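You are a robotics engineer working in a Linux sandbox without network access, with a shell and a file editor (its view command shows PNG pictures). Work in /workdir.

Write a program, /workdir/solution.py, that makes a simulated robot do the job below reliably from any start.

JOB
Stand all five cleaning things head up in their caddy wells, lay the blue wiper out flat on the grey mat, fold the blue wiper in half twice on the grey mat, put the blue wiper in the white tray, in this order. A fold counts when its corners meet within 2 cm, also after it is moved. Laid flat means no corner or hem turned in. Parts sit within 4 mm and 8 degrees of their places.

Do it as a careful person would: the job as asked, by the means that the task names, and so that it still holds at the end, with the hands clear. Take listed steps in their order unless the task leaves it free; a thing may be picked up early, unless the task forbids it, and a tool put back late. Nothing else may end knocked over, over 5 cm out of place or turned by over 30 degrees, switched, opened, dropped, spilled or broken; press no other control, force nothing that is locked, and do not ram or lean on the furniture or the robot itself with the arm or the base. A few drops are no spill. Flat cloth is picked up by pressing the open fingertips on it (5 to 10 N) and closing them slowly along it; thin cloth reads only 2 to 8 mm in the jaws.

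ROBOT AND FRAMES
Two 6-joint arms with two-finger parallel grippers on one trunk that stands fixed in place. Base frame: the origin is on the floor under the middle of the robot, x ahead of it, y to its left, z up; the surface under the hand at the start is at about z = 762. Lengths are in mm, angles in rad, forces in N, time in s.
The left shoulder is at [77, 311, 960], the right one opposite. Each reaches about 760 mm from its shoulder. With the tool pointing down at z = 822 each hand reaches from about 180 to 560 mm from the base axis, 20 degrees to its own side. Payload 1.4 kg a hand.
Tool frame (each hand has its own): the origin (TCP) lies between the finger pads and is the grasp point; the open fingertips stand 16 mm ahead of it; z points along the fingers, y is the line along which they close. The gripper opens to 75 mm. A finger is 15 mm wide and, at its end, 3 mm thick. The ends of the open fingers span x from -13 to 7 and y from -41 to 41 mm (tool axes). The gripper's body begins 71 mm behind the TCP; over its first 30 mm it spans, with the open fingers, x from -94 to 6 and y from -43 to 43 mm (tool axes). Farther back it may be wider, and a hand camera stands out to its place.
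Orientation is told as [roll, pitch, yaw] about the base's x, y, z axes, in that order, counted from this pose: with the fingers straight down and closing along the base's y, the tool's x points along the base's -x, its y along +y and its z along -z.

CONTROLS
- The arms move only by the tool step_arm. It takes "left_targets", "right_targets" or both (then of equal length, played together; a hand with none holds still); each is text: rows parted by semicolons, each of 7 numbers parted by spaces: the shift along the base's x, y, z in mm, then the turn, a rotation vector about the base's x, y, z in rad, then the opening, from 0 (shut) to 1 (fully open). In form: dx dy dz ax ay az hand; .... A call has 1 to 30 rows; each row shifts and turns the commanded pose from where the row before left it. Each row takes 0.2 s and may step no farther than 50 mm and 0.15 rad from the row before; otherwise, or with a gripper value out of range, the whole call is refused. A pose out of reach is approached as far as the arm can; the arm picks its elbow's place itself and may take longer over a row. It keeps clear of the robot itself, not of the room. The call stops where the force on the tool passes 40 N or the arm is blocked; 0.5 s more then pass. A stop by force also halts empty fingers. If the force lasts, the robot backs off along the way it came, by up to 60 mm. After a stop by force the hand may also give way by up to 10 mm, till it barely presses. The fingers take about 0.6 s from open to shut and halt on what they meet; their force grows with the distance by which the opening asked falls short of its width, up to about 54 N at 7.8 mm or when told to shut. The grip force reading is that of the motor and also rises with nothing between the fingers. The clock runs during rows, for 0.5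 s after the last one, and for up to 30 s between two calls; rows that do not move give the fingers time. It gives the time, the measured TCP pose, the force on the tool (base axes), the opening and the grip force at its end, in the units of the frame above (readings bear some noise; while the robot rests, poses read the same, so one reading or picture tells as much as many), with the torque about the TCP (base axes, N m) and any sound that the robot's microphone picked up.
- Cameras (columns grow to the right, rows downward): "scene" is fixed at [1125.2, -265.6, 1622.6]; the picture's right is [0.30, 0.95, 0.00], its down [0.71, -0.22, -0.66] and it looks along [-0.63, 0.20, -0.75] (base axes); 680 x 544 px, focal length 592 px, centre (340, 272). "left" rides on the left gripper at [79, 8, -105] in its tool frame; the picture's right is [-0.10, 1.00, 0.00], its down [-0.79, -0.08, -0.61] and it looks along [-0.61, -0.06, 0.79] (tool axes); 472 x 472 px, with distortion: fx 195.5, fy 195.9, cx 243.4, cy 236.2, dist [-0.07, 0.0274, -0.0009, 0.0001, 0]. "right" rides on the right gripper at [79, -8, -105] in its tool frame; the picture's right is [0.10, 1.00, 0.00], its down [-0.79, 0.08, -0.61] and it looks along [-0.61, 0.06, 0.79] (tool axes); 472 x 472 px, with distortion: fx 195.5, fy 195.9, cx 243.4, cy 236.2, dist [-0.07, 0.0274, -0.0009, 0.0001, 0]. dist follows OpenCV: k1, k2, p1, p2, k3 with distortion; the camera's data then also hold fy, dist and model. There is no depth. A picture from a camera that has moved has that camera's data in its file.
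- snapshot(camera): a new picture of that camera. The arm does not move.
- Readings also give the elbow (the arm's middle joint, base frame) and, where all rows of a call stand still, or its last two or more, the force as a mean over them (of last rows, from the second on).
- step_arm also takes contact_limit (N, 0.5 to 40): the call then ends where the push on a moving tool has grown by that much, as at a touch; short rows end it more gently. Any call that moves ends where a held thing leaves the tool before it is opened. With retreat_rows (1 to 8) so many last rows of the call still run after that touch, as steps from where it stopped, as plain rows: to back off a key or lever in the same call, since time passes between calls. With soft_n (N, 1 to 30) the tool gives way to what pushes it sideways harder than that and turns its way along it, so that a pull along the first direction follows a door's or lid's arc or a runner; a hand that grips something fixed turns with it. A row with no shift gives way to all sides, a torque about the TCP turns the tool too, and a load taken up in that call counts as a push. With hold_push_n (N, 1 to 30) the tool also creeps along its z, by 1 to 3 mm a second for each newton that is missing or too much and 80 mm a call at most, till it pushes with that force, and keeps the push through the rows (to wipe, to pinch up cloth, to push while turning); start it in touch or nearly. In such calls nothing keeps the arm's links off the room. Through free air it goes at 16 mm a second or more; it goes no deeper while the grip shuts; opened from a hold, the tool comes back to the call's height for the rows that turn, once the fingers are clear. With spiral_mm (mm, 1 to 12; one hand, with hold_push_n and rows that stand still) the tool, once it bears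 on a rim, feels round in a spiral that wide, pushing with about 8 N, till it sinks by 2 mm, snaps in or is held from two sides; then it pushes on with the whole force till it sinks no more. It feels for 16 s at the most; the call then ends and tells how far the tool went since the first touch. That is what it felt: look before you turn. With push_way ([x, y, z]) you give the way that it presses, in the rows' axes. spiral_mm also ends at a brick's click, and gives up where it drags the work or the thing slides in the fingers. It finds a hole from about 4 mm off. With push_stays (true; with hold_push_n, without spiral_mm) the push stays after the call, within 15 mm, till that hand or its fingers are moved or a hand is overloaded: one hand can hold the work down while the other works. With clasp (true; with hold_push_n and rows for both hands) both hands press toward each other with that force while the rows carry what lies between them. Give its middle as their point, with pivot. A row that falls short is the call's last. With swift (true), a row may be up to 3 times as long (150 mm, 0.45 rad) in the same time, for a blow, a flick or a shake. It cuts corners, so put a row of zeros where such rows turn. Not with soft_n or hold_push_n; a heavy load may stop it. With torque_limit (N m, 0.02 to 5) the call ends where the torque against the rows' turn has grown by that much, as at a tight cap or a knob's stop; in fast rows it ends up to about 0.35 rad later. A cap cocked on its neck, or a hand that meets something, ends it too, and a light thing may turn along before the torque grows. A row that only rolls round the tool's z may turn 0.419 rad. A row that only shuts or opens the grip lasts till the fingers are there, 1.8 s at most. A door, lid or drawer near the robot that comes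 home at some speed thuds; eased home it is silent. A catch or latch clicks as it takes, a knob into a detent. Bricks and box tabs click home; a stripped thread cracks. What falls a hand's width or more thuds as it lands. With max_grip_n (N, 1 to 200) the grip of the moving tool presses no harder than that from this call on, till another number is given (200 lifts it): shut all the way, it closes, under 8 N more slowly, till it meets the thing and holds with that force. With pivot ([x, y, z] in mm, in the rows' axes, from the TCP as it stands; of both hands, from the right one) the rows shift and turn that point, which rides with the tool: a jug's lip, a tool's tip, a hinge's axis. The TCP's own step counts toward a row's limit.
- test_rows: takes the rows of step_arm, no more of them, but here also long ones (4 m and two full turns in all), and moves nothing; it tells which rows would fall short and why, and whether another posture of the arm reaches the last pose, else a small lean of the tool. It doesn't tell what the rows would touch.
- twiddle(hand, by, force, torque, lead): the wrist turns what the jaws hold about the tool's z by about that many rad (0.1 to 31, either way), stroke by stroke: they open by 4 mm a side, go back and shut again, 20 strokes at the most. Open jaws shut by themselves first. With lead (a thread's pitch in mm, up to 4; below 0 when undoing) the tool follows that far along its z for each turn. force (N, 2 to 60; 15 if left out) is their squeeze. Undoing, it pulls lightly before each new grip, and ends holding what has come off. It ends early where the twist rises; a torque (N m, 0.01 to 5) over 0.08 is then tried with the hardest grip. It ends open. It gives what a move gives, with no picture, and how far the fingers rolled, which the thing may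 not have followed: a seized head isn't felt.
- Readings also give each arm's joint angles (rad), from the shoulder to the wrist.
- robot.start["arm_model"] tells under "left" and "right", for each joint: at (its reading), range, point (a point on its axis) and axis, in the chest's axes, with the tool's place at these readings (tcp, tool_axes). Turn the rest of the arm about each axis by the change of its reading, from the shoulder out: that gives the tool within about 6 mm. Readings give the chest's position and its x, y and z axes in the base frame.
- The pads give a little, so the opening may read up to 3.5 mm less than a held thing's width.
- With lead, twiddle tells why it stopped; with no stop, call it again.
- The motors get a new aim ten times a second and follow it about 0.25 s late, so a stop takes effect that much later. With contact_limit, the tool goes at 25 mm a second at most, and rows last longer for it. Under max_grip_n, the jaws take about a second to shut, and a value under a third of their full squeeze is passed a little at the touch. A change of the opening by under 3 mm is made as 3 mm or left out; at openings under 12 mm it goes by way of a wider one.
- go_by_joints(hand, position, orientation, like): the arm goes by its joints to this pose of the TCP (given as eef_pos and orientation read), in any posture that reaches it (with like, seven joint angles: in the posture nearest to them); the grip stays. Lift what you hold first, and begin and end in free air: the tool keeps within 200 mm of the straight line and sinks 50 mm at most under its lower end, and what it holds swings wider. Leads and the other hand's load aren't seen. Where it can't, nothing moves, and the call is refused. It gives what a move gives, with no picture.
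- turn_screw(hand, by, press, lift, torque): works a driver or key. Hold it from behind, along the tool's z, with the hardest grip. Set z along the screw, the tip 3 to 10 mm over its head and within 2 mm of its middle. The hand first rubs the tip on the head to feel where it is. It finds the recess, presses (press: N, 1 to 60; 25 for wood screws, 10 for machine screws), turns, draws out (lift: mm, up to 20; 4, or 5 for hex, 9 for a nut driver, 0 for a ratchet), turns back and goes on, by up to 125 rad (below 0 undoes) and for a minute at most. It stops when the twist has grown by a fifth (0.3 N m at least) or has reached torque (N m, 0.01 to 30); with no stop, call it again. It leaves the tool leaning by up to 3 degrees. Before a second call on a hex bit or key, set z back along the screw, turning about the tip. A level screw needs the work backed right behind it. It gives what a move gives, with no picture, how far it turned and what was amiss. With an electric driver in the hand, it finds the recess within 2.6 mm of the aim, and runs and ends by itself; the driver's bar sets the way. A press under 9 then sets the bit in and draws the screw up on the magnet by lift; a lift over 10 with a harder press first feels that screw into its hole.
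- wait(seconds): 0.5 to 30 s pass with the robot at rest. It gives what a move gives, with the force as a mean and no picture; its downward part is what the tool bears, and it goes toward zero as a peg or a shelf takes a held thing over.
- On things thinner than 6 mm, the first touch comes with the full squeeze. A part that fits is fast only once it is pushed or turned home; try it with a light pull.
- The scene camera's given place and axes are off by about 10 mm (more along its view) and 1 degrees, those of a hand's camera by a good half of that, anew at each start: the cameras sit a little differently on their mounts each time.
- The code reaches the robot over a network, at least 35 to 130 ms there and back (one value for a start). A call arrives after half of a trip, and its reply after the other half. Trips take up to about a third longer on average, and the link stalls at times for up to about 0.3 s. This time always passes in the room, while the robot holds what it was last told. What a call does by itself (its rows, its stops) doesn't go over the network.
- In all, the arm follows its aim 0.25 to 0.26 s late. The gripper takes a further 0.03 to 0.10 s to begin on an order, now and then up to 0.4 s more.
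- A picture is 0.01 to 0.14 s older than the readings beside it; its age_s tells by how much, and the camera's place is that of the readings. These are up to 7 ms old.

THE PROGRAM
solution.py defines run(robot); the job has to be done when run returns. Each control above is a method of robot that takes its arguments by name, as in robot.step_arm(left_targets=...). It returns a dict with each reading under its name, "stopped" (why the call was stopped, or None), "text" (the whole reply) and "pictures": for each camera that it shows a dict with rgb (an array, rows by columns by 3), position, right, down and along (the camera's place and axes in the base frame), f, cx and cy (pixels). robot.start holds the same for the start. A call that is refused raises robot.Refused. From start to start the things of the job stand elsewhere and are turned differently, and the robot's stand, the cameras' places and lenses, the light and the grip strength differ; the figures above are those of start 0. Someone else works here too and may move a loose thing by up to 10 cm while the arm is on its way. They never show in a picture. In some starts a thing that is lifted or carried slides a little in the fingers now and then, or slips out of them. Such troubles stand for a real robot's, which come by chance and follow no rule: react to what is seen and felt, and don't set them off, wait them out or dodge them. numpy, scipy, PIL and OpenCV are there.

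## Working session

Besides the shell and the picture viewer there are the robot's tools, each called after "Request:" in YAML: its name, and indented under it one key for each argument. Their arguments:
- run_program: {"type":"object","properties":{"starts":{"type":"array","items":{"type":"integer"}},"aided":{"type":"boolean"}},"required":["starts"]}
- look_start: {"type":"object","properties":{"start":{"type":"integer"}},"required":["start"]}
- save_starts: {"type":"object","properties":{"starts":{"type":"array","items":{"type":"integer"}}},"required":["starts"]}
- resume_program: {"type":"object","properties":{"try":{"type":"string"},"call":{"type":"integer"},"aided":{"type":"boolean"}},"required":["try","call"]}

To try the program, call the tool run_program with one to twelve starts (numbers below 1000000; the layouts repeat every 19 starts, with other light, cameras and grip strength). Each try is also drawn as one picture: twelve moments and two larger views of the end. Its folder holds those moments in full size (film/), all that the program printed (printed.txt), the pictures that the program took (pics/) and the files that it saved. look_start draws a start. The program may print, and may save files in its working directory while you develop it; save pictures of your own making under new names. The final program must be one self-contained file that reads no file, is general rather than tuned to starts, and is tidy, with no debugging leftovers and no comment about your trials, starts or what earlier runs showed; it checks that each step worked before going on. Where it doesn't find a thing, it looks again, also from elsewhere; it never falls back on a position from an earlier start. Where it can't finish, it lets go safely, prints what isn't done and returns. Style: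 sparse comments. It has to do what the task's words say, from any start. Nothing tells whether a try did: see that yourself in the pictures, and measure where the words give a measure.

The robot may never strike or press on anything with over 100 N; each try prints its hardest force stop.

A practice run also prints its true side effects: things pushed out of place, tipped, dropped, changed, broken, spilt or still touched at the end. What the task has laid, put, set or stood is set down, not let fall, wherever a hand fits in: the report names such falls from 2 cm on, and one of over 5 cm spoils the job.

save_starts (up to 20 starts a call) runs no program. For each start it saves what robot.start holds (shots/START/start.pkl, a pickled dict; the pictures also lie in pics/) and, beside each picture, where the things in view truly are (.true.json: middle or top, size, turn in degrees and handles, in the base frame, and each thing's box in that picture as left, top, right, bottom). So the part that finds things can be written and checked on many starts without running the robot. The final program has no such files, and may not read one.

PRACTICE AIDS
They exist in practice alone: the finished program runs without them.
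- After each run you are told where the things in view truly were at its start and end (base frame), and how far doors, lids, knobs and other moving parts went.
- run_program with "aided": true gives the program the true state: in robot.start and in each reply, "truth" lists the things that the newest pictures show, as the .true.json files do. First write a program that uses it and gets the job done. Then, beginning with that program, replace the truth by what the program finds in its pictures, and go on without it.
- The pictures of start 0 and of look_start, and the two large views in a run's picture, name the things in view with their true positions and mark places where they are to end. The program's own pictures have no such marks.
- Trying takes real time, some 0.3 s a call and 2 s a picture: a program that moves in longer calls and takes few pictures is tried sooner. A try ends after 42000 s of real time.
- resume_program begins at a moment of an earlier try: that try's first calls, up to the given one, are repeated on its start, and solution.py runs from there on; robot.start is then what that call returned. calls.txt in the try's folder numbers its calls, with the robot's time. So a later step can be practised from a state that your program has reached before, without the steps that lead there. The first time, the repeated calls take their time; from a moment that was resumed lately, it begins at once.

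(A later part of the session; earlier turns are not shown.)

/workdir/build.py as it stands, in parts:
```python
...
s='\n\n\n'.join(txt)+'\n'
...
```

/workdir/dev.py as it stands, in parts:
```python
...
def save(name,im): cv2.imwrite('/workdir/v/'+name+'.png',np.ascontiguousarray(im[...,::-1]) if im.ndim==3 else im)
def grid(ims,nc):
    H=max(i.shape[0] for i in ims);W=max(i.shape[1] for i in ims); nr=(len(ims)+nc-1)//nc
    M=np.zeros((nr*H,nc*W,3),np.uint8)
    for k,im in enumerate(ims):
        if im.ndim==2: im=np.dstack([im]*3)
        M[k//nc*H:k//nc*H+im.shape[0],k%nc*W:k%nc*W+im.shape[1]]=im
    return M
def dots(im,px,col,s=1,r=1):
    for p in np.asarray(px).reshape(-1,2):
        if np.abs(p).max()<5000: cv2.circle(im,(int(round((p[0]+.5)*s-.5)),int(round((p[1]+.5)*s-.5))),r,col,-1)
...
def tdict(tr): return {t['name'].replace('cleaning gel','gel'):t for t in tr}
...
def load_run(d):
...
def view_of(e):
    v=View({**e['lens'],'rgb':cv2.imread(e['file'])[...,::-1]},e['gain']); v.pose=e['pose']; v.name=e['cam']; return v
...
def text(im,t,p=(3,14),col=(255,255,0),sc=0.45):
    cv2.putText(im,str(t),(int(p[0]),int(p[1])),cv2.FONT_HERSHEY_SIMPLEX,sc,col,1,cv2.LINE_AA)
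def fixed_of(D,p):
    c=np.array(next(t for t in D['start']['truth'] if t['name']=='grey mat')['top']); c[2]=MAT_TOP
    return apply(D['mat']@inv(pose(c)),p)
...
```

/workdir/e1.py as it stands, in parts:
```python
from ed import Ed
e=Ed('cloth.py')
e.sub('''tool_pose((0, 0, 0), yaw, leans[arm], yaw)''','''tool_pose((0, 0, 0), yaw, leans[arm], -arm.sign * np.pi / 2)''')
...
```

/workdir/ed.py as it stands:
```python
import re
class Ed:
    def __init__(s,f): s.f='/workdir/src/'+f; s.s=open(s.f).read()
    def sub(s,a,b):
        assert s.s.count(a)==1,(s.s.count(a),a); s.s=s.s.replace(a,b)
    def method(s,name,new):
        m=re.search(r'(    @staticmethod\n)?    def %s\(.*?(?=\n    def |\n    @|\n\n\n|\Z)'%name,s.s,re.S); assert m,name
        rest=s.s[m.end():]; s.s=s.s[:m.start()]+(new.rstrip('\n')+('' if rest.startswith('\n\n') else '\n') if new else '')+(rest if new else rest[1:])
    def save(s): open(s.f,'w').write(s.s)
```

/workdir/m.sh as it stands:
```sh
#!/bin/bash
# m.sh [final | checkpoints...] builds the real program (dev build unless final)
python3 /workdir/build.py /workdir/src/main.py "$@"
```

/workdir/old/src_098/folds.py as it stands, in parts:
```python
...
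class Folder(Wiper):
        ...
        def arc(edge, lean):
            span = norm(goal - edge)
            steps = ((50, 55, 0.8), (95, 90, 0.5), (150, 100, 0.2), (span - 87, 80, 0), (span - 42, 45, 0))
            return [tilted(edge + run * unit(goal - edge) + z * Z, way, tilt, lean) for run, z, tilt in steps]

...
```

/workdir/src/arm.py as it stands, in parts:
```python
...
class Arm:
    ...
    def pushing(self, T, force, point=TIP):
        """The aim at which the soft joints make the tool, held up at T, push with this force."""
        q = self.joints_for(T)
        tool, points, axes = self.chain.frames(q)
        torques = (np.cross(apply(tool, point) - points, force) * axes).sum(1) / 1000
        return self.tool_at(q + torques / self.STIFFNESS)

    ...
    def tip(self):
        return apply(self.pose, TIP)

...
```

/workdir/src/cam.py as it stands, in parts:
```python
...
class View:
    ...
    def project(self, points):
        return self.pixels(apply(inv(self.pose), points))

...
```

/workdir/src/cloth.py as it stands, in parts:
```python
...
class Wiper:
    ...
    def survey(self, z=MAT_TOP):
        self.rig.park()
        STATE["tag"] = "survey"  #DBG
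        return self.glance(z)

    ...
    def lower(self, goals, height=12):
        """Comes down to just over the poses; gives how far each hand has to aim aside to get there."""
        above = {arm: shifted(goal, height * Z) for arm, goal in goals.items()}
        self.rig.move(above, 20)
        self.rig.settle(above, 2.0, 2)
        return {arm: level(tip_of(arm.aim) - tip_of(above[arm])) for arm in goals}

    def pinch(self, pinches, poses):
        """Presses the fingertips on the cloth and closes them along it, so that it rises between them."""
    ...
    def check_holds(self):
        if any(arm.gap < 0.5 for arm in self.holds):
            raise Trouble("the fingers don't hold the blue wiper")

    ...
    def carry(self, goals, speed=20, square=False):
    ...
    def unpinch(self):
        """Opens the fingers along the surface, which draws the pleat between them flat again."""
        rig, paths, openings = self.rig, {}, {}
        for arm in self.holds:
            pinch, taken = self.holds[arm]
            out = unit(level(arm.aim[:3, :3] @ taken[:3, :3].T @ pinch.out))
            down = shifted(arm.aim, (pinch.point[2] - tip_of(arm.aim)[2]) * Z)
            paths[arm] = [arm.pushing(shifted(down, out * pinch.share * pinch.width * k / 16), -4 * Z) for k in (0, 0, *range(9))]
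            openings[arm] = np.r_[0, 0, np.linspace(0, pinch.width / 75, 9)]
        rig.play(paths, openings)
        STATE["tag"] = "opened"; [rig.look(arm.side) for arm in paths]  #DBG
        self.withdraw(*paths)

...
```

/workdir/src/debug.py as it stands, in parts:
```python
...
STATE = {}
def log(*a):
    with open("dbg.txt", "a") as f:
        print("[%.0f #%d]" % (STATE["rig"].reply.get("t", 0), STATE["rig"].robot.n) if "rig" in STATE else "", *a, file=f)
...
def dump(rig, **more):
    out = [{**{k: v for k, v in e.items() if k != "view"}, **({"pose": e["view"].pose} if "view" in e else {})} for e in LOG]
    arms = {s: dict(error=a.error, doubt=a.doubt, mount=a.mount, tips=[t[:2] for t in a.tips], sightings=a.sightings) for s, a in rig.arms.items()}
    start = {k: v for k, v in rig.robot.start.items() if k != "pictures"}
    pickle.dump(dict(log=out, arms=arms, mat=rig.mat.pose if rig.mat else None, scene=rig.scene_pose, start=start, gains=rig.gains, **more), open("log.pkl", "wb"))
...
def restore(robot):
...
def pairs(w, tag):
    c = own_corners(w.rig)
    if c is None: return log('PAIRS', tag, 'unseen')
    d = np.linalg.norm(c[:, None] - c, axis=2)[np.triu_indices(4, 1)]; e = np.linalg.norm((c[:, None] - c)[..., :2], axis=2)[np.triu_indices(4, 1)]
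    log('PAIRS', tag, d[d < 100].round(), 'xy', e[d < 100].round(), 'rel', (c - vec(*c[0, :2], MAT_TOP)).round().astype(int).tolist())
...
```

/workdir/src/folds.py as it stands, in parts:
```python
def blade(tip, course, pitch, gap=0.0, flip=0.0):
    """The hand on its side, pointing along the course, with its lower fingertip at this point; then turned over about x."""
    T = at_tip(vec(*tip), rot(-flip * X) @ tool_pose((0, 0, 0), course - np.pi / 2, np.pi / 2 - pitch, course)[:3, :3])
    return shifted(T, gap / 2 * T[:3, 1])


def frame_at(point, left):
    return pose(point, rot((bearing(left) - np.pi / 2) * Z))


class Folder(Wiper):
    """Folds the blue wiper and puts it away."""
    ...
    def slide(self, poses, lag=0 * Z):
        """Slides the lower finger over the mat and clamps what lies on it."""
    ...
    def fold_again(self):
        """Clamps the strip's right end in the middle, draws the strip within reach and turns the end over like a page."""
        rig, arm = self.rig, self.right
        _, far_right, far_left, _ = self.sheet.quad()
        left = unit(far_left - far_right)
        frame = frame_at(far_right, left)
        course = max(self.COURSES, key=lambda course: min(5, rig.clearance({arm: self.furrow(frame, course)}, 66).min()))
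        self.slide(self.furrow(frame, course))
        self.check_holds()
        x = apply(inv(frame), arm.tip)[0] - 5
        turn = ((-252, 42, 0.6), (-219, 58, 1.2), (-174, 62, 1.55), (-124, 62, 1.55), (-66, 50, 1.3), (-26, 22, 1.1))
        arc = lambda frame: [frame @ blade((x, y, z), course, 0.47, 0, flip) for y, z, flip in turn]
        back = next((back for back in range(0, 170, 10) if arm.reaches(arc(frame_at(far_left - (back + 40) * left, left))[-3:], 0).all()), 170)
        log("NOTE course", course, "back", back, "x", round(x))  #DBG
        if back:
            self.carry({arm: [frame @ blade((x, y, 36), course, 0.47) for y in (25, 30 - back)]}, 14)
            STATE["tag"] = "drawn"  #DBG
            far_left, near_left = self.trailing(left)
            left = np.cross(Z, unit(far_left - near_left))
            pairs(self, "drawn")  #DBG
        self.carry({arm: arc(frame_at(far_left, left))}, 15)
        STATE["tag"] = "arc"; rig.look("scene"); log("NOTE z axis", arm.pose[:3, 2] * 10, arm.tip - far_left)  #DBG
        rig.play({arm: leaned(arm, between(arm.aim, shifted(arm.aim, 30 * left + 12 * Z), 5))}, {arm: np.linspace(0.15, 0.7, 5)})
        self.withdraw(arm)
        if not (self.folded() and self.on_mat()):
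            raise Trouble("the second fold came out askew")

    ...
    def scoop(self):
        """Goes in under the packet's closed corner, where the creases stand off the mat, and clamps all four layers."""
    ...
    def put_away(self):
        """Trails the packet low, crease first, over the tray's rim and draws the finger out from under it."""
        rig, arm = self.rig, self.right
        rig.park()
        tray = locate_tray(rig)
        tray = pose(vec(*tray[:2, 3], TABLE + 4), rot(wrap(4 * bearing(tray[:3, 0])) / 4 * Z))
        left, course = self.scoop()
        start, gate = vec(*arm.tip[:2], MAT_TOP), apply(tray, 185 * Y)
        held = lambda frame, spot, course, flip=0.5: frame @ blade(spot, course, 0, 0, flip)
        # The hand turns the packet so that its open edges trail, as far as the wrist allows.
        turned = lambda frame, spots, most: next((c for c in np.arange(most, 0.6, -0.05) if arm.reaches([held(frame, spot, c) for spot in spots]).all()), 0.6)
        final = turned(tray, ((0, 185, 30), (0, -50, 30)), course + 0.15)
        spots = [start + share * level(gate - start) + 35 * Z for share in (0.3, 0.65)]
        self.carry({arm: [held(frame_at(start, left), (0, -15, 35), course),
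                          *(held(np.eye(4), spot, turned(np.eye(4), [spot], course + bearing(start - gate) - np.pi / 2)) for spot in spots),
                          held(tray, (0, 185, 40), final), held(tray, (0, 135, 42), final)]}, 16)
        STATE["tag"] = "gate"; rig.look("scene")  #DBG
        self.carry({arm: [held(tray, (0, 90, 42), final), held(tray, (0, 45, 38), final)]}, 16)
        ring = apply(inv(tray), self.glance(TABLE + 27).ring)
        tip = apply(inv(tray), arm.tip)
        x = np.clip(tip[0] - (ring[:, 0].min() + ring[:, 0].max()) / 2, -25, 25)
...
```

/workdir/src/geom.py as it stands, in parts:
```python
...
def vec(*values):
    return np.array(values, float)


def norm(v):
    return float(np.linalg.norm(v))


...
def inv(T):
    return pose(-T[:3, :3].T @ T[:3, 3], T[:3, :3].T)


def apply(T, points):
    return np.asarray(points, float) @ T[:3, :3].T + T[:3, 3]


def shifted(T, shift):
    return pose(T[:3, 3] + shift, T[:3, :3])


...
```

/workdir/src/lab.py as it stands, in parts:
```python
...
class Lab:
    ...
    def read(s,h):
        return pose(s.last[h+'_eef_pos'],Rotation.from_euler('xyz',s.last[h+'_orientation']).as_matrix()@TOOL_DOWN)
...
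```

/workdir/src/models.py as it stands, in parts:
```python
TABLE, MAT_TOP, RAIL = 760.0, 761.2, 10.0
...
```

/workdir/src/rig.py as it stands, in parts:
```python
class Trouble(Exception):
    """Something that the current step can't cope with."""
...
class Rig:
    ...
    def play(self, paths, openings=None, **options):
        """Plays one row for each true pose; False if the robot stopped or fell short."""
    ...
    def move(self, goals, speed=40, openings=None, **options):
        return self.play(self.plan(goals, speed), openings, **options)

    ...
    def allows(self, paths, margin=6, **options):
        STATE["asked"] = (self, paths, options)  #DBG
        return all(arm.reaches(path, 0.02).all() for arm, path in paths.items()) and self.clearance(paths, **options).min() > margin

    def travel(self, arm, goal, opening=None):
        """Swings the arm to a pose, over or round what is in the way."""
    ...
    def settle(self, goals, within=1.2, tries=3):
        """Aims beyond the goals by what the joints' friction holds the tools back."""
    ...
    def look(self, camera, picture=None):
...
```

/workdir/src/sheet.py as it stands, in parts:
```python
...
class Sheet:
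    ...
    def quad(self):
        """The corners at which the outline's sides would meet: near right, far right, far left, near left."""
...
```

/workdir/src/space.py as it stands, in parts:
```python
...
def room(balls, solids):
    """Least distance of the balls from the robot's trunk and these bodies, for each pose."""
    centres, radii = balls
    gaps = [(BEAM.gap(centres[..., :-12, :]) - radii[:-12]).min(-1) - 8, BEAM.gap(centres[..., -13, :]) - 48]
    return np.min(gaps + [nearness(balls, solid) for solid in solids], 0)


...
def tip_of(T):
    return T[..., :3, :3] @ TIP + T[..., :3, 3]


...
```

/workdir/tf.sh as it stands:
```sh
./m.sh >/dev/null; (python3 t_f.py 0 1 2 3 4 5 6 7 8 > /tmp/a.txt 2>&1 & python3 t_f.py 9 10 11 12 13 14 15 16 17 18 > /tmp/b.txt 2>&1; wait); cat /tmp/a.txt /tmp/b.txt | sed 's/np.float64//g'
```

Request:
resume_program:
  try: "107_start74"
  call: 307
  aided: true

```text
start 74: the program ran to its end; ended at 616 s after 35 calls; force stops 0; side effects: none; picture: runs/114_start74/film.png
truly, at the start (base frame, mm): cleaning caddy middle [456.0, 339.0, 778.0], turned 88.0 degrees; alcohol dispenser middle [394.0, 190.0, 806.0], turned -91.0 degrees; swab tube middle [284.0, 405.0, 803.0], turned 19.0 degrees; flux pen middle [245.0, 265.0, 777.0], turned 1.0 degrees; board brush middle [286.0, 276.0, 776.0], turned 0.0 degrees; cleaning gel bottle middle [368.0, 381.0, 804.0], turned -36.0 degrees; blue wiper middle [293.0, -407.0, 778.0], its own corners [[226.0, -347.0, 761.0], [225.0, -482.0, 761.0], [288.0, -470.0, 781.0], [393.0, -310.0, 761.0]], 30% lying open; grey mat top [405.0, -50.0, 762.0], turned -90.0 degrees; wiper tray top [588.0, -368.0, 764.0], turned -82.0 degrees; white tray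 middle [588.0, -368.0, 772.0], turned -82.0 degrees; white plastic bag middle [631.0, 561.0, 788.0]
truly, at the end (base frame, mm): cleaning caddy middle [456.0, 339.0, 778.0], turned 88.0 degrees; alcohol dispenser middle [451.0, 263.0, 812.0], turned 162.0 degrees; swab tube middle [454.0, 315.0, 809.0], turned 122.0 degrees; flux pen middle [456.0, 352.0, 826.0], turned 55.0 degrees; board brush middle [458.0, 386.0, 830.0], turned 88.0 degrees; cleaning gel bottle middle [459.0, 424.0, 810.0], turned 127.0 degrees; blue wiper middle [595.0, -378.0, 767.0], its own corners [[630.0, -280.0, 765.0], [632.0, -283.0, 768.0], [650.0, -300.0, 765.0], [649.0, -303.0, 767.0]], 27% lying open; grey mat top [405.0, -50.0, 762.0], turned -90.0 degrees; wiper tray top [588.0, -368.0, 764.0], turned -82.0 degrees; white tray middle [588.0, -368.0, 772.0], turned -82.0 degrees
The job is done.
```

```bash
cd /workdir; cat > lg.sh <<'E'
#!/bin/bash
# lg.sh run_startN [regex] : compact log
grep -vE 'register|refined|pressed|tray 0' runs/$1/dbg.txt | grep -E "${2:-.}" | sed -E 's/^\[[0-9]+ //; s/ xy \[[^]]*\]//; s/\. +/ /g; s/, /,/g; s/ +/ /g' | cut -c1-${W:-140}
E
chmod +x lg.sh; ./lg.sh 114_start74 'PAIRS|NOTE|TROU|stopped'; W=380 python3 cv.py 7 260 114_74:318-372/packet,under,shut,gate,down
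```

```text
#313] PAIRS 2 [ 4 16 18 15 17 6.] rel [[0,0,2],[2,1,5],[10,-12,3],[8,-15,8]]
#313] NOTE misfit 4 1 [1 1 6 2.] True
#322] NOTE under [1.1 2 2.2] [0.2 2 1.1]
#325] NOTE clamp 4.0
#330] NOTE over rim [-1 44 40.] [-73.9 15.3] [ 91.3 152.2] -10 -36 0.85 0.9
#339] PAIRS 2 [ 5 28 30 25 26 4.] rel [[0,0,4],[2,-3,7],[20,-20,4],[19,-23,6]]
#339] NOTE misfit 11 3 [ 1 1 10 3.] False
#342] NOTE in tray [-83.3 -90.4] [93.9 74.6]
#342] NOTE DONE
#342] NOTE END 0
```

View /workdir/v/a.png

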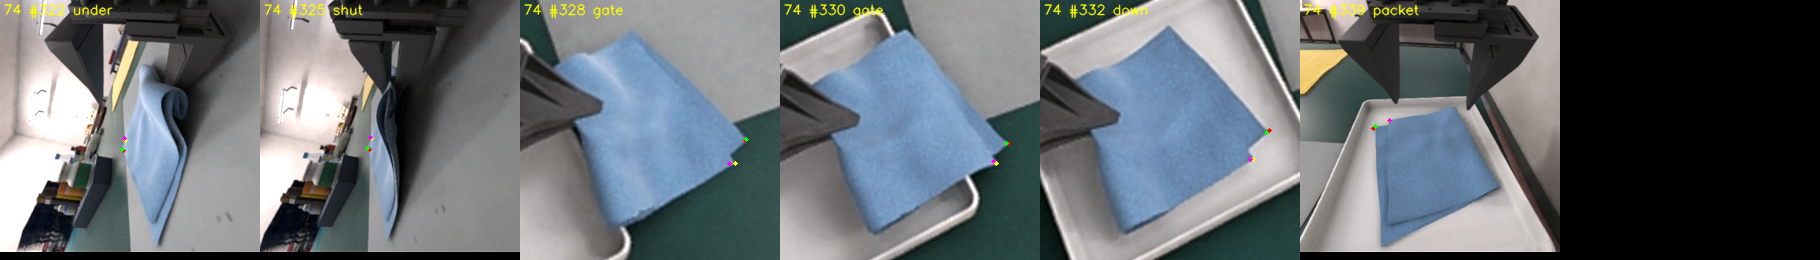

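```bash
cd /workdir && cat build.py | head -30; cat > src/exp_z.py <<'E'
def run(robot):
    rig, more = restore(robot); w = Folder(rig); arm = rig.right
    sheet = w.survey(MAT_TOP + 4)
    near_right, far_right, far_left, near_left = sheet.quad()
    frame = frame_at(near_right, far_left + near_left - far_right - near_right)
    way = [frame @ blade((x, y, 2), 0.85, 0.39, 66) for x, y in ((8, -26), (13, -16), (18, -5), (22, 4), (27, 14), (32, 24), (44, 40), (58, 59))]
    rig.travel(arm, shifted(way[0], 50 * Z), 66 / 75)
    lag = w.lower({arm: way[0]})[arm]
    STATE["tag"] = "under"
    for T in way:
        rig.move({arm: shifted(arm.pushing(T, -1.2 * Z), lag)}, 7)
        if T is not way[0]: rig.look("right"); rig.look("scene"); log("NOTE", arm.tip - tip_of(T), arm.force)
    dump(rig)
E
python3 build.py src/exp_z.py runs/107_start74/cp_0307_stage3.pkl
```

```text
import sys,re,base64,zlib,glob
# build.py main.py [final | checkpoint-file]: concatenates the parts
parts=open('/workdir/parts.txt').read().split()
final=len(sys.argv)>2 and sys.argv[2]=='final'
txt=[open(f'/workdir/src/{p}.py').read().rstrip('\n') for p in parts if not(final and p=='debug')]+[open(sys.argv[1]).read().rstrip('\n')]
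s='\n\n\n'.join(txt)+'\n'
if final: s=''.join(l for l in s.splitlines(True) if '#DBG' not in l)
elif len(sys.argv)>2:
    fs=[sorted(glob.glob(g))[-1] for g in sys.argv[2:]]; print('resume from',fs)
    s=s.replace('RESUME = None','RESUME = %r'%[base64.b64encode(zlib.compress(open(f,'rb').read())) for f in fs])
open('/workdir/solution.py','w').write(s); compile(s,'solution.py','exec')
resume from ['runs/107_start74/cp_0307_stage3.pkl']
```

Request:
resume_program:
  try: "107_start74"
  call: 307
  aided: true

```text
start 74: the program ran to its end; ended at 578 s after 29 calls; force stops 0; side effects: esd wiper is still touched; picture: runs/115_start74/film.png
truly, at the start (base frame, mm): cleaning caddy middle [456.0, 339.0, 778.0], turned 88.0 degrees; alcohol dispenser middle [394.0, 190.0, 806.0], turned -91.0 degrees; swab tube middle [284.0, 405.0, 803.0], turned 19.0 degrees; flux pen middle [245.0, 265.0, 777.0], turned 1.0 degrees; board brush middle [286.0, 276.0, 776.0], turned 0.0 degrees; cleaning gel bottle middle [368.0, 381.0, 804.0], turned -36.0 degrees; blue wiper middle [293.0, -407.0, 778.0], its own corners [[226.0, -347.0, 761.0], [225.0, -482.0, 761.0], [288.0, -470.0, 781.0], [393.0, -310.0, 761.0]], 30% lying open; grey mat top [405.0, -50.0, 762.0], turned -90.0 degrees; wiper tray top [588.0, -368.0, 764.0], turned -82.0 degrees; white tray middle [588.0, -368.0, 772.0], turned -82.0 degrees; white plastic bag middle [631.0, 561.0, 788.0]
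truly, at the end (base frame, mm): cleaning caddy middle [456.0, 339.0, 778.0], turned 88.0 degrees; alcohol dispenser middle [451.0, 263.0, 812.0], turned 162.0 degrees; swab tube middle [454.0, 315.0, 809.0], turned 122.0 degrees; flux pen middle [456.0, 352.0, 826.0], turned 55.0 degrees; board brush middle [458.0, 386.0, 830.0], turned 88.0 degrees; cleaning gel bottle middle [459.0, 424.0, 810.0], turned 127.0 degrees; blue wiper middle [400.0, 47.0, 769.0], its own corners [[445.0, 133.0, 763.0], [446.0, 134.0, 766.0], [455.0, 122.0, 764.0], [453.0, 118.0, 767.0]], 23% lying open; grey mat top [405.0, -50.0, 762.0], turned -90.0 degrees; wiper tray top [588.0, -368.0, 764.0], turned -82.0 degrees; white tray middle [588.0, -368.0, 772.0], turned -82.0 degrees
```

```bash
cd /workdir && cat > uv.py <<'E'
# uv.py run_start tag : zoom on the lower fingertip (hand camera, turned upright) and scene
exec(open('dev.py').read())
D=load_run('runs/'+sys.argv[1].replace('_','_start')); A=[];B=[]
for e in D['log']:
    if e['tag'] not in sys.argv[2].split(','): continue
    v=view_of(e); T=e['tools']['right']; p=apply(T,vec(2,-e['gaps']['right']/2,15)); im=np.clip(v.raw*v.image.mean((0,1))/v.raw.mean((0,1))*(1.2 if e['cam']=='scene' else 1.9),0,255).astype(np.uint8)
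    c=v.project(p); u=v.project(p+5*Z)-c; s=2.0 if e['cam']=='scene' else 1.6
    M=cv2.getRotationMatrix2D(tuple(c),np.degrees(np.arctan2(u[0],-u[1])),s); M[:,2]+=(vec(130,130) if e['cam']=='scene' else vec(100,150))-c
    im=cv2.warpAffine(im,M,(270,240),flags=cv2.INTER_CUBIC); dots(im,M@np.r_[c,1],(255,0,0),r=1); text(im,str(e['n'])); (B if e['cam']=='scene' else A).append(im)
save('a',grid(A+B,min(7,max(len(A),1))))
E
python3 uv.py 115_74 under; ./lg.sh 115_start74 NOTE
```

```text
#318] NOTE [ 0.5 -2.9 1.1] [-0.5 -2.1 1.9]
#321] NOTE [ 1.6 -4.2 1.2] [-0.5 -2.9 2 ]
#324] NOTE [ 1.9 -4.1 1.2] [-1.1 -2.1 1.8]
#327] NOTE [ 2.2 -4.8 1.4] [-0.5 -2.6 3.3]
#330] NOTE [ 1.9 -4.6 1.5] [ 0 -2.2 3.4]
#333] NOTE [ 2.1 -3.8 1.2] [-2.2 -5.2 6.9]
#336] NOTE [ 2.5 -4.1 1.7] [-0.5 -1.9 2.5]
```

View /workdir/v/a.png

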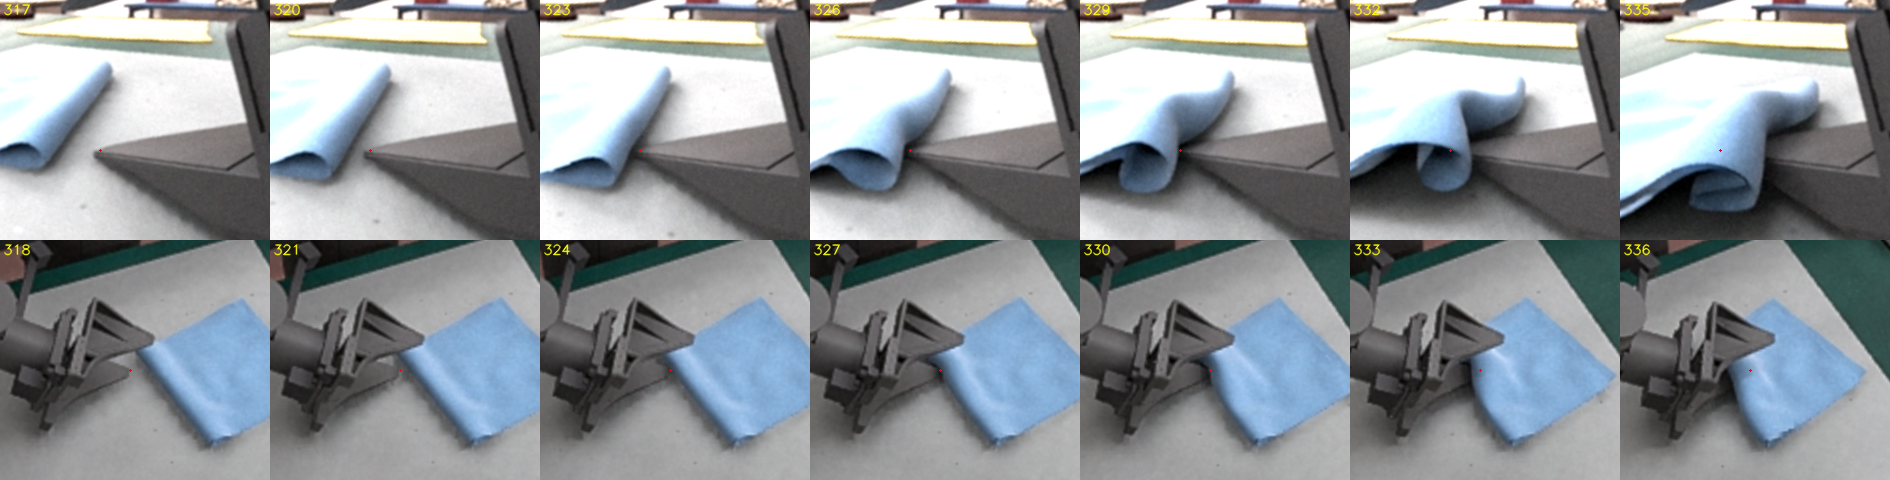

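```bash
cd /workdir; cat > src/exp_z.py <<'E'
def run(robot):
    rig, more = restore(robot); w = Folder(rig); arm = rig.right
    sheet = w.survey(MAT_TOP + 4)
    near_right, far_right, far_left, near_left = sheet.quad()
    frame = frame_at(near_right, far_left + near_left - far_right - near_right)
    course = 1.0
    way = [frame @ blade((72 + (y - 75) * 0.3, y, z), course, 0.39, 66) for y, z in ((-24, 2), (-12, 2), (3, 6), (13, 16), (22, 24), (16, 10), (12, 2), (35, 2), (78, 2))]
    rig.travel(arm, shifted(way[0], 50 * Z), 66 / 75)
    lag = w.lower({arm: way[0]})[arm]
    STATE["tag"] = "under"
    for k, T in enumerate(way[:-1]):
        rig.move({arm: shifted(arm.pushing(T, -1.2 * Z), lag)}, 7)
        if k > 1: rig.look("right"); rig.look("scene"); log("NOTE", arm.tip - tip_of(T), arm.force)
    w.slide(way[-1:], lag)
    w.carry({arm: [frame @ blade((72, y, 35), course, 0, 0, 0.5) for y in (60, -20)]}, 16)
    STATE["tag"] = "under"; rig.look("scene"); pairs(w, 2)
    dump(rig)
E
python3 build.py src/exp_z.py runs/107_start74/cp_0307_stage3.pkl
```

```text
resume from ['runs/107_start74/cp_0307_stage3.pkl']
```

Request:
resume_program:
  try: "107_start74"
  call: 307
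  aided: true

```text
start 74: the program ran to its end; ended at 584 s after 33 calls; force stops 0; side effects: esd wiper is still touched; picture: runs/116_start74/film.png
truly, at the start (base frame, mm): cleaning caddy middle [456.0, 339.0, 778.0], turned 88.0 degrees; alcohol dispenser middle [394.0, 190.0, 806.0], turned -91.0 degrees; swab tube middle [284.0, 405.0, 803.0], turned 19.0 degrees; flux pen middle [245.0, 265.0, 777.0], turned 1.0 degrees; board brush middle [286.0, 276.0, 776.0], turned 0.0 degrees; cleaning gel bottle middle [368.0, 381.0, 804.0], turned -36.0 degrees; blue wiper middle [293.0, -407.0, 778.0], its own corners [[226.0, -347.0, 761.0], [225.0, -482.0, 761.0], [288.0, -470.0, 781.0], [393.0, -310.0, 761.0]], 30% lying open; grey mat top [405.0, -50.0, 762.0], turned -90.0 degrees; wiper tray top [588.0, -368.0, 764.0], turned -82.0 degrees; white tray middle [588.0, -368.0, 772.0], turned -82.0 degrees; white plastic bag middle [631.0, 561.0, 788.0]
truly, at the end (base frame, mm): cleaning caddy middle [456.0, 339.0, 778.0], turned 88.0 degrees; alcohol dispenser middle [451.0, 263.0, 812.0], turned 162.0 degrees; swab tube middle [454.0, 315.0, 809.0], turned 122.0 degrees; flux pen middle [456.0, 352.0, 826.0], turned 55.0 degrees; board brush middle [458.0, 386.0, 830.0], turned 88.0 degrees; cleaning gel bottle middle [459.0, 424.0, 810.0], turned 127.0 degrees; blue wiper middle [410.0, -30.0, 782.0], its own corners [[469.0, 45.0, 763.0], [471.0, 44.0, 766.0], [478.0, 30.0, 764.0], [476.0, 27.0, 766.0]], 22% lying open; wiper tray top [588.0, -368.0, 764.0], turned -82.0 degrees; white tray middle [588.0, -368.0, 772.0], turned -82.0 degrees
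```

```bash
cd /workdir && python3 uv.py 116_74 under; ./lg.sh 116_start74 'NOTE|PAIRS'
```

```text
#318] NOTE [-1.4 0.2 -2 ] [-0.8 -1.4 0.5]
#321] NOTE [-3.7 -0.8 -9.7] [ 0.5 -0.4 -0.7]
#324] NOTE [-3.3 -0.9 -9.4] [ 0.1 0.4 -2.2]
#327] NOTE [-2.6 1.5 -5.8] [-0.5 -0.4 1.5]
#330] NOTE [-2.4 3.7 1.3] [-0.3 0.9 1.8]
#333] NOTE [ 2.8 -2.7 1.3] [-0.9 -1.6 2.8]
#335] NOTE under [ 5 -4.6 1.6] [-0.5 -2.4 2.8]
#338] NOTE clamp 4.0
#340] PAIRS 2 [ 4 18 20 16 18 4.] rel [[0,0,2],[2,-1,5],[9,-15,3],[7,-18,5]]
```

View /workdir/v/a.png

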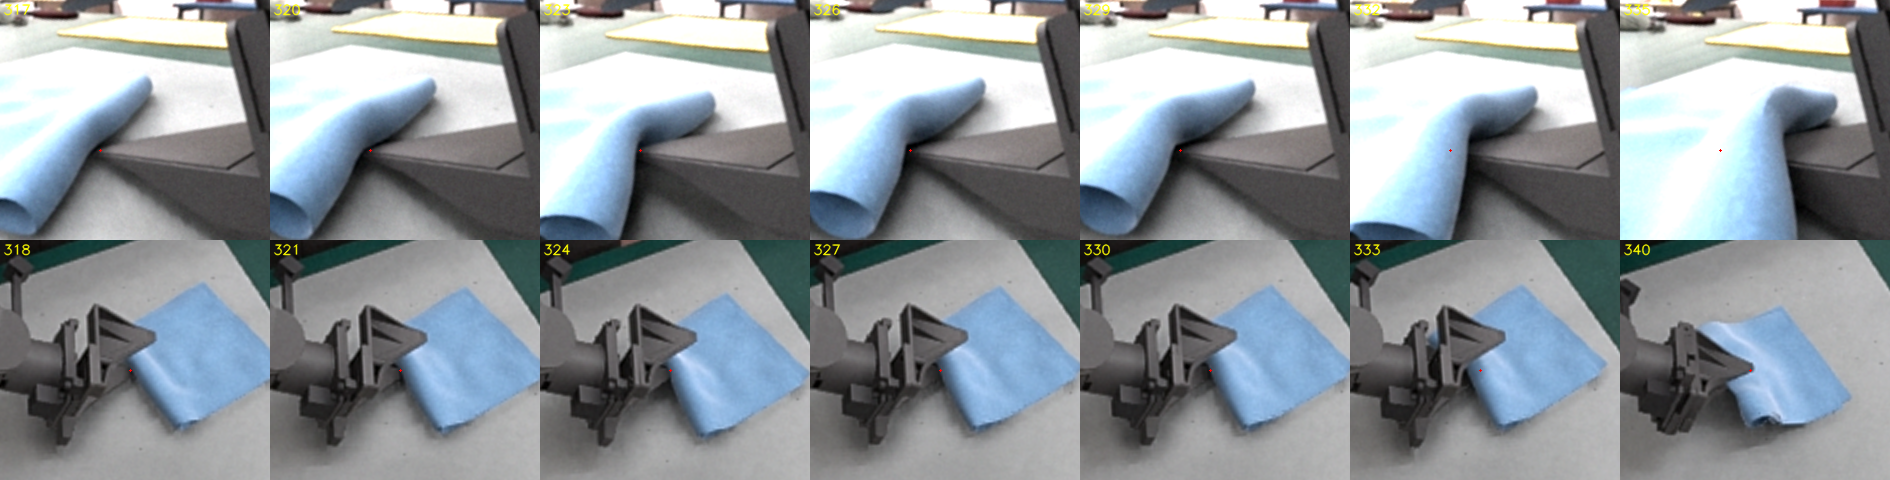

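```bash
cd /workdir; cat > t_2.py <<'E'
# fold-2 budget: clamp depth, release place, result (strip frame, truth)
exec(open('dev.py').read())
for d in sorted(sum([glob.glob('runs/%s_*'%r) for r in sys.argv[1:]],[])):
    if not os.path.exists(d+'/log.pkl'): continue
    D=load_run(d); L=D['log']; own=lambda e:(lambda t: t and fixed_of(D,np.array(t['own_corners'])))(tdict(e['truth'] or []).get('blue wiper'))
    for i,e in enumerate(L):
        if e['tag']=='arc' and e['cam']=='scene':
            try:
                h=next(x for x in L[i::-1] if x['tag']=='half' and x['cam']=='scene'); s=next(x for x in L[i::-1] if x['tag']=='shut'); c0,c1,c2,c3=own(h),own(s),own(e),own(L[i+1])
                o=np.argsort(c0[:,1]); T,B=o[:2],o[2:]; T=T[np.argsort(c0[T,2])]; B=B[np.argsort(c0[B,2])]; R=frame_at(Z,c0[B].mean(0)-c0[T].mean(0))[:3,:3]; f=lambda v:'(%3.0f,%3.0f)'%tuple((v@R)[:2])
                print(d[14:],e['n'],'f1',f(c0[T[1]]-c0[T[0]]),f(c0[B[1]]-c0[B[0]]),'len %.0f'%norm(c0[B].mean(0)-c0[T].mean(0)),'moved',f((c1-c0)[T].mean(0)),'clamp',f(tip_of(s['tools']['right'])-c1[T].mean(0)),'tip',f(tip_of(e['tools']['right'])-c2[B].mean(0)),'z%.0f'%(tip_of(e['tools']['right'])[2]-MAT_TOP),
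                  'held',f(c2[T].mean(0)-c2[B].mean(0)),'z%.0f'%(c2[T,2].mean()-MAT_TOP),'end',f(c3[T].mean(0)-c3[B].mean(0)),f(c3[T[1]]-c3[T[0]]),'max %.0f'%np.linalg.norm(c3[:,None]-c3,axis=2).max())
            except Exception as x: print(d,e['n'],'?')
E
./m.sh; python3 t_2.py 107
```

```text
57 424 f1 (  5, -4) (  1, -8) len 289 moved ( -5, -1) clamp (-59, 28) tip (-64,-30) z22 held (  0,-32) z48 end (  5,  6) (  4,  6) max 13
63 797 f1 ( -3, -1) (-11, -2) len 289 moved (  2,  1) clamp (-63, 24) tip (-59,-34) z23 held (  6,-30) z43 end (  5, -5) ( -4,  6) max 19
64 302 f1 (  7,  3) ( -3,  5) len 290 moved (  1,  1) clamp (-59, 25) tip (-56,-31) z21 held (  4,-36) z41 end (  8, -2) (  2,  3) max 10
69 375 f1 ( -9, -1) (  4, -3) len 291 moved ( -3,  1) clamp (-56, 25) tip (-65,-34) z19 held ( -1,-47) z42 end (  5,  2) ( -6, -4) max 11
71 305 f1 (  8, -3) (  2, -0) len 288 moved ( -3, -1) clamp (-58, 24) tip (-60,-32) z23 held (-11,-59) z39 end (  6, -6) (  4,  8) max 12
73 345 f1 (  4, -7) ( 11,-10) len 291 moved ( -5, -2) clamp (-56, 23) tip (-54,-40) z23 held (  6,-52) z39 end ( 12,-10) (  0, 12) max 24
74 303 f1 (  6,  2) (  2, -4) len 288 moved ( -4, -2) clamp (-54, 26) tip (-61,-40) z19 held (  4,-47) z37 end (  5,-15) (  3,  3) max 18
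74 549 f1 ( -0,  0) (  2,  4) len 287 moved (  0,  1) clamp (-64, 23) tip (-65,-37) z20 held ( -4,-18) z36 end (  5, -5) ( -3,  5) max 13
```

```bash
cd /workdir && python3 cv.py 8 230 107_74:300-307/arc 107_74:546-553/arc 107_57:421-428/arc 107_63:794-801/arc 107_64:297-306/arc 107_69:370-379/arc 107_71:300-309/arc 107_73:342-349/arc 107_74:307 107_74:553 107_57:428 107_63:801 107_64:306 107_69:379 107_71:309 107_73:349
```

```text
(no output)
```

View /workdir/v/a.png

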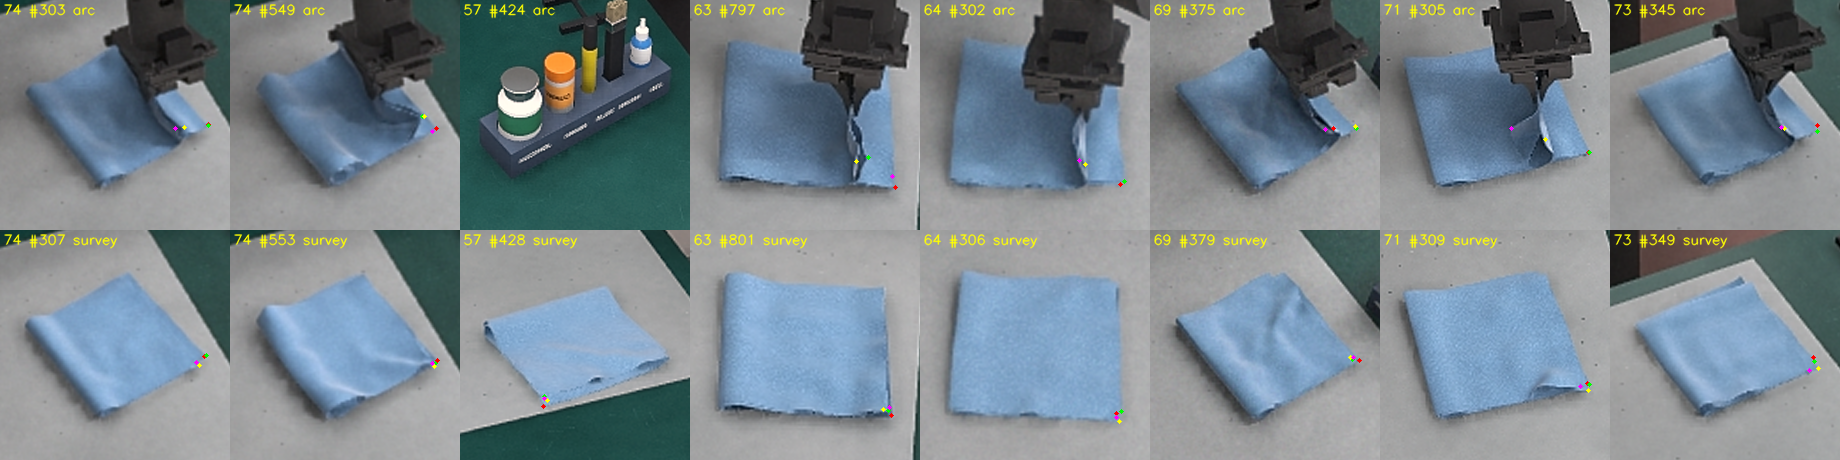

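```bash
cd /workdir && cat > /tmp/e5.py <<'E'
from ed import Ed
e=Ed('folds.py')
e.sub('''        x = apply(inv(frame), arm.tip)[0] - 5
''','''        x, depth, _ = apply(inv(frame), arm.tip) - 6 * X
''')
e.sub('(-26, 22, 1.1))','(-3 - depth, 22, 1.1))')
e.sub('''        STATE["tag"] = "arc"; rig''','''        rig.settle({arm: arc(frame_at(far_left, left))[-1]}, 2, 2)
        STATE["tag"] = "arc"; rig''')
e.sub('"x", round(x))','"x", round(x), round(depth))')
e.method('scoop','''    def scoop(self, wanted):
        """Clamps all four layers of the packet at its second crease, with the hand as near to this course as there is room."""
        rig, arm = self.rig, self.right
        near_right, far_right, far_left, near_left = self.sheet.quad()
        frame = frame_at((near_right + far_right) / 2, far_left + near_left - far_right - near_right)
        way = lambda course: [frame @ blade(((depth - 75) / np.tan(max(course, 1.15)), depth, 2), course, 0.39, 66) for depth in (-20, -10, 78)]
        courses = sorted((0.85, 1.0, *self.COURSES), key=lambda course: abs(course - wanted))
        course = next((course for course in courses if rig.allows({arm: way(course)}, 3, gap=66)), None)
        if course is None:
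            raise Trouble("there is no room to take the folded wiper")
        rig.travel(arm, shifted(way(course)[0], 50 * Z), 66 / 75)
        self.slide(way(course), self.lower({arm: way(course)[0]})[arm])
        self.check_holds()
        return frame[:3, 1], course
''')
e.sub('''        left, course = self.scoop()
        start, gate = vec(*arm.tip[:2], MAT_TOP), apply(tray, 185 * Y)
''','')
e.sub('''        final = turned(tray, ((0, 185, 30), (0, -50, 30)), course + 0.15)
''','''        final = turned(tray, ((0, 185, 30), (0, -50, 30)), 1.25)
        left, course = self.scoop(final - 0.05)
        start, gate, final = vec(*arm.tip[:2], MAT_TOP), apply(tray, 185 * Y), min(final, course + 0.1)
''')
e.save()
e=Ed('cloth.py')
e.sub('''            paths[arm] = [arm.pushing(shifted(down, out * pinch.share * pinch.width * k / 16), -4 * Z) for k in (0, 0, *range(9))]
            openings[arm] = np.r_[0, 0, np.linspace(0, pinch.width / 75, 9)]
        rig.play(paths, openings)
''','''            paths[arm] = [down] + [arm.pushing(shifted(down, out * pinch.share * pinch.width * k / 16), -4 * Z) for k in (0, 0, *range(9))]
            openings[arm] = np.r_[0, 0, 0, np.linspace(0, pinch.width / 75, 9)]
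        if not rig.play(paths, openings) and max(arm.gap for arm in paths) < 15:
            rig.play(paths, openings)
''')
e.save()
E
PYTHONPATH=. python3 /tmp/e5.py; sed -i 's/^CAP, CYCLE = .*/CAP, CYCLE = 1350, 1100/' src/debug.py; ./tf.sh | sed -E "s/\['course/[/; s/'z axis[^']*'//" | awk '{print $1,$2,$(NF-3),$(NF-2),$(NF-1)}' | tr '\n' ';'
```

```text
0 ok 0.95'] [2, 'two'];1 ok 0.65'] [9, 'tray'];2 ok 1.1'] [0, 'two'];3 ok 1.05'] [10, 'tray'];4 ok 0.9'] [8, 'tray'];5 ok 0.95'] [8, 'tray'];6 ok 1.05'] [3, 'two'];7 ok 1.0'] [2, 'two'];8 ok 1.05'] [5, 'two'];9 ok 1.2'] [1, 'two'];10 ok 0.95'] [4, 'two'];11 ok 0.9'] [2, 'two'];12 ok 1.1'] [2, 'two'];13 ok 0.9'] [8, 'tray'];14 ok 1.2'] [3, 'two'];15 ok 0.95'] [8, 'tray'];16 ok 0.75'] [7, 'tray'];17 ok 0.85'] [2, 'two'];18 ok 0.9'] [8, 'tray'];
```

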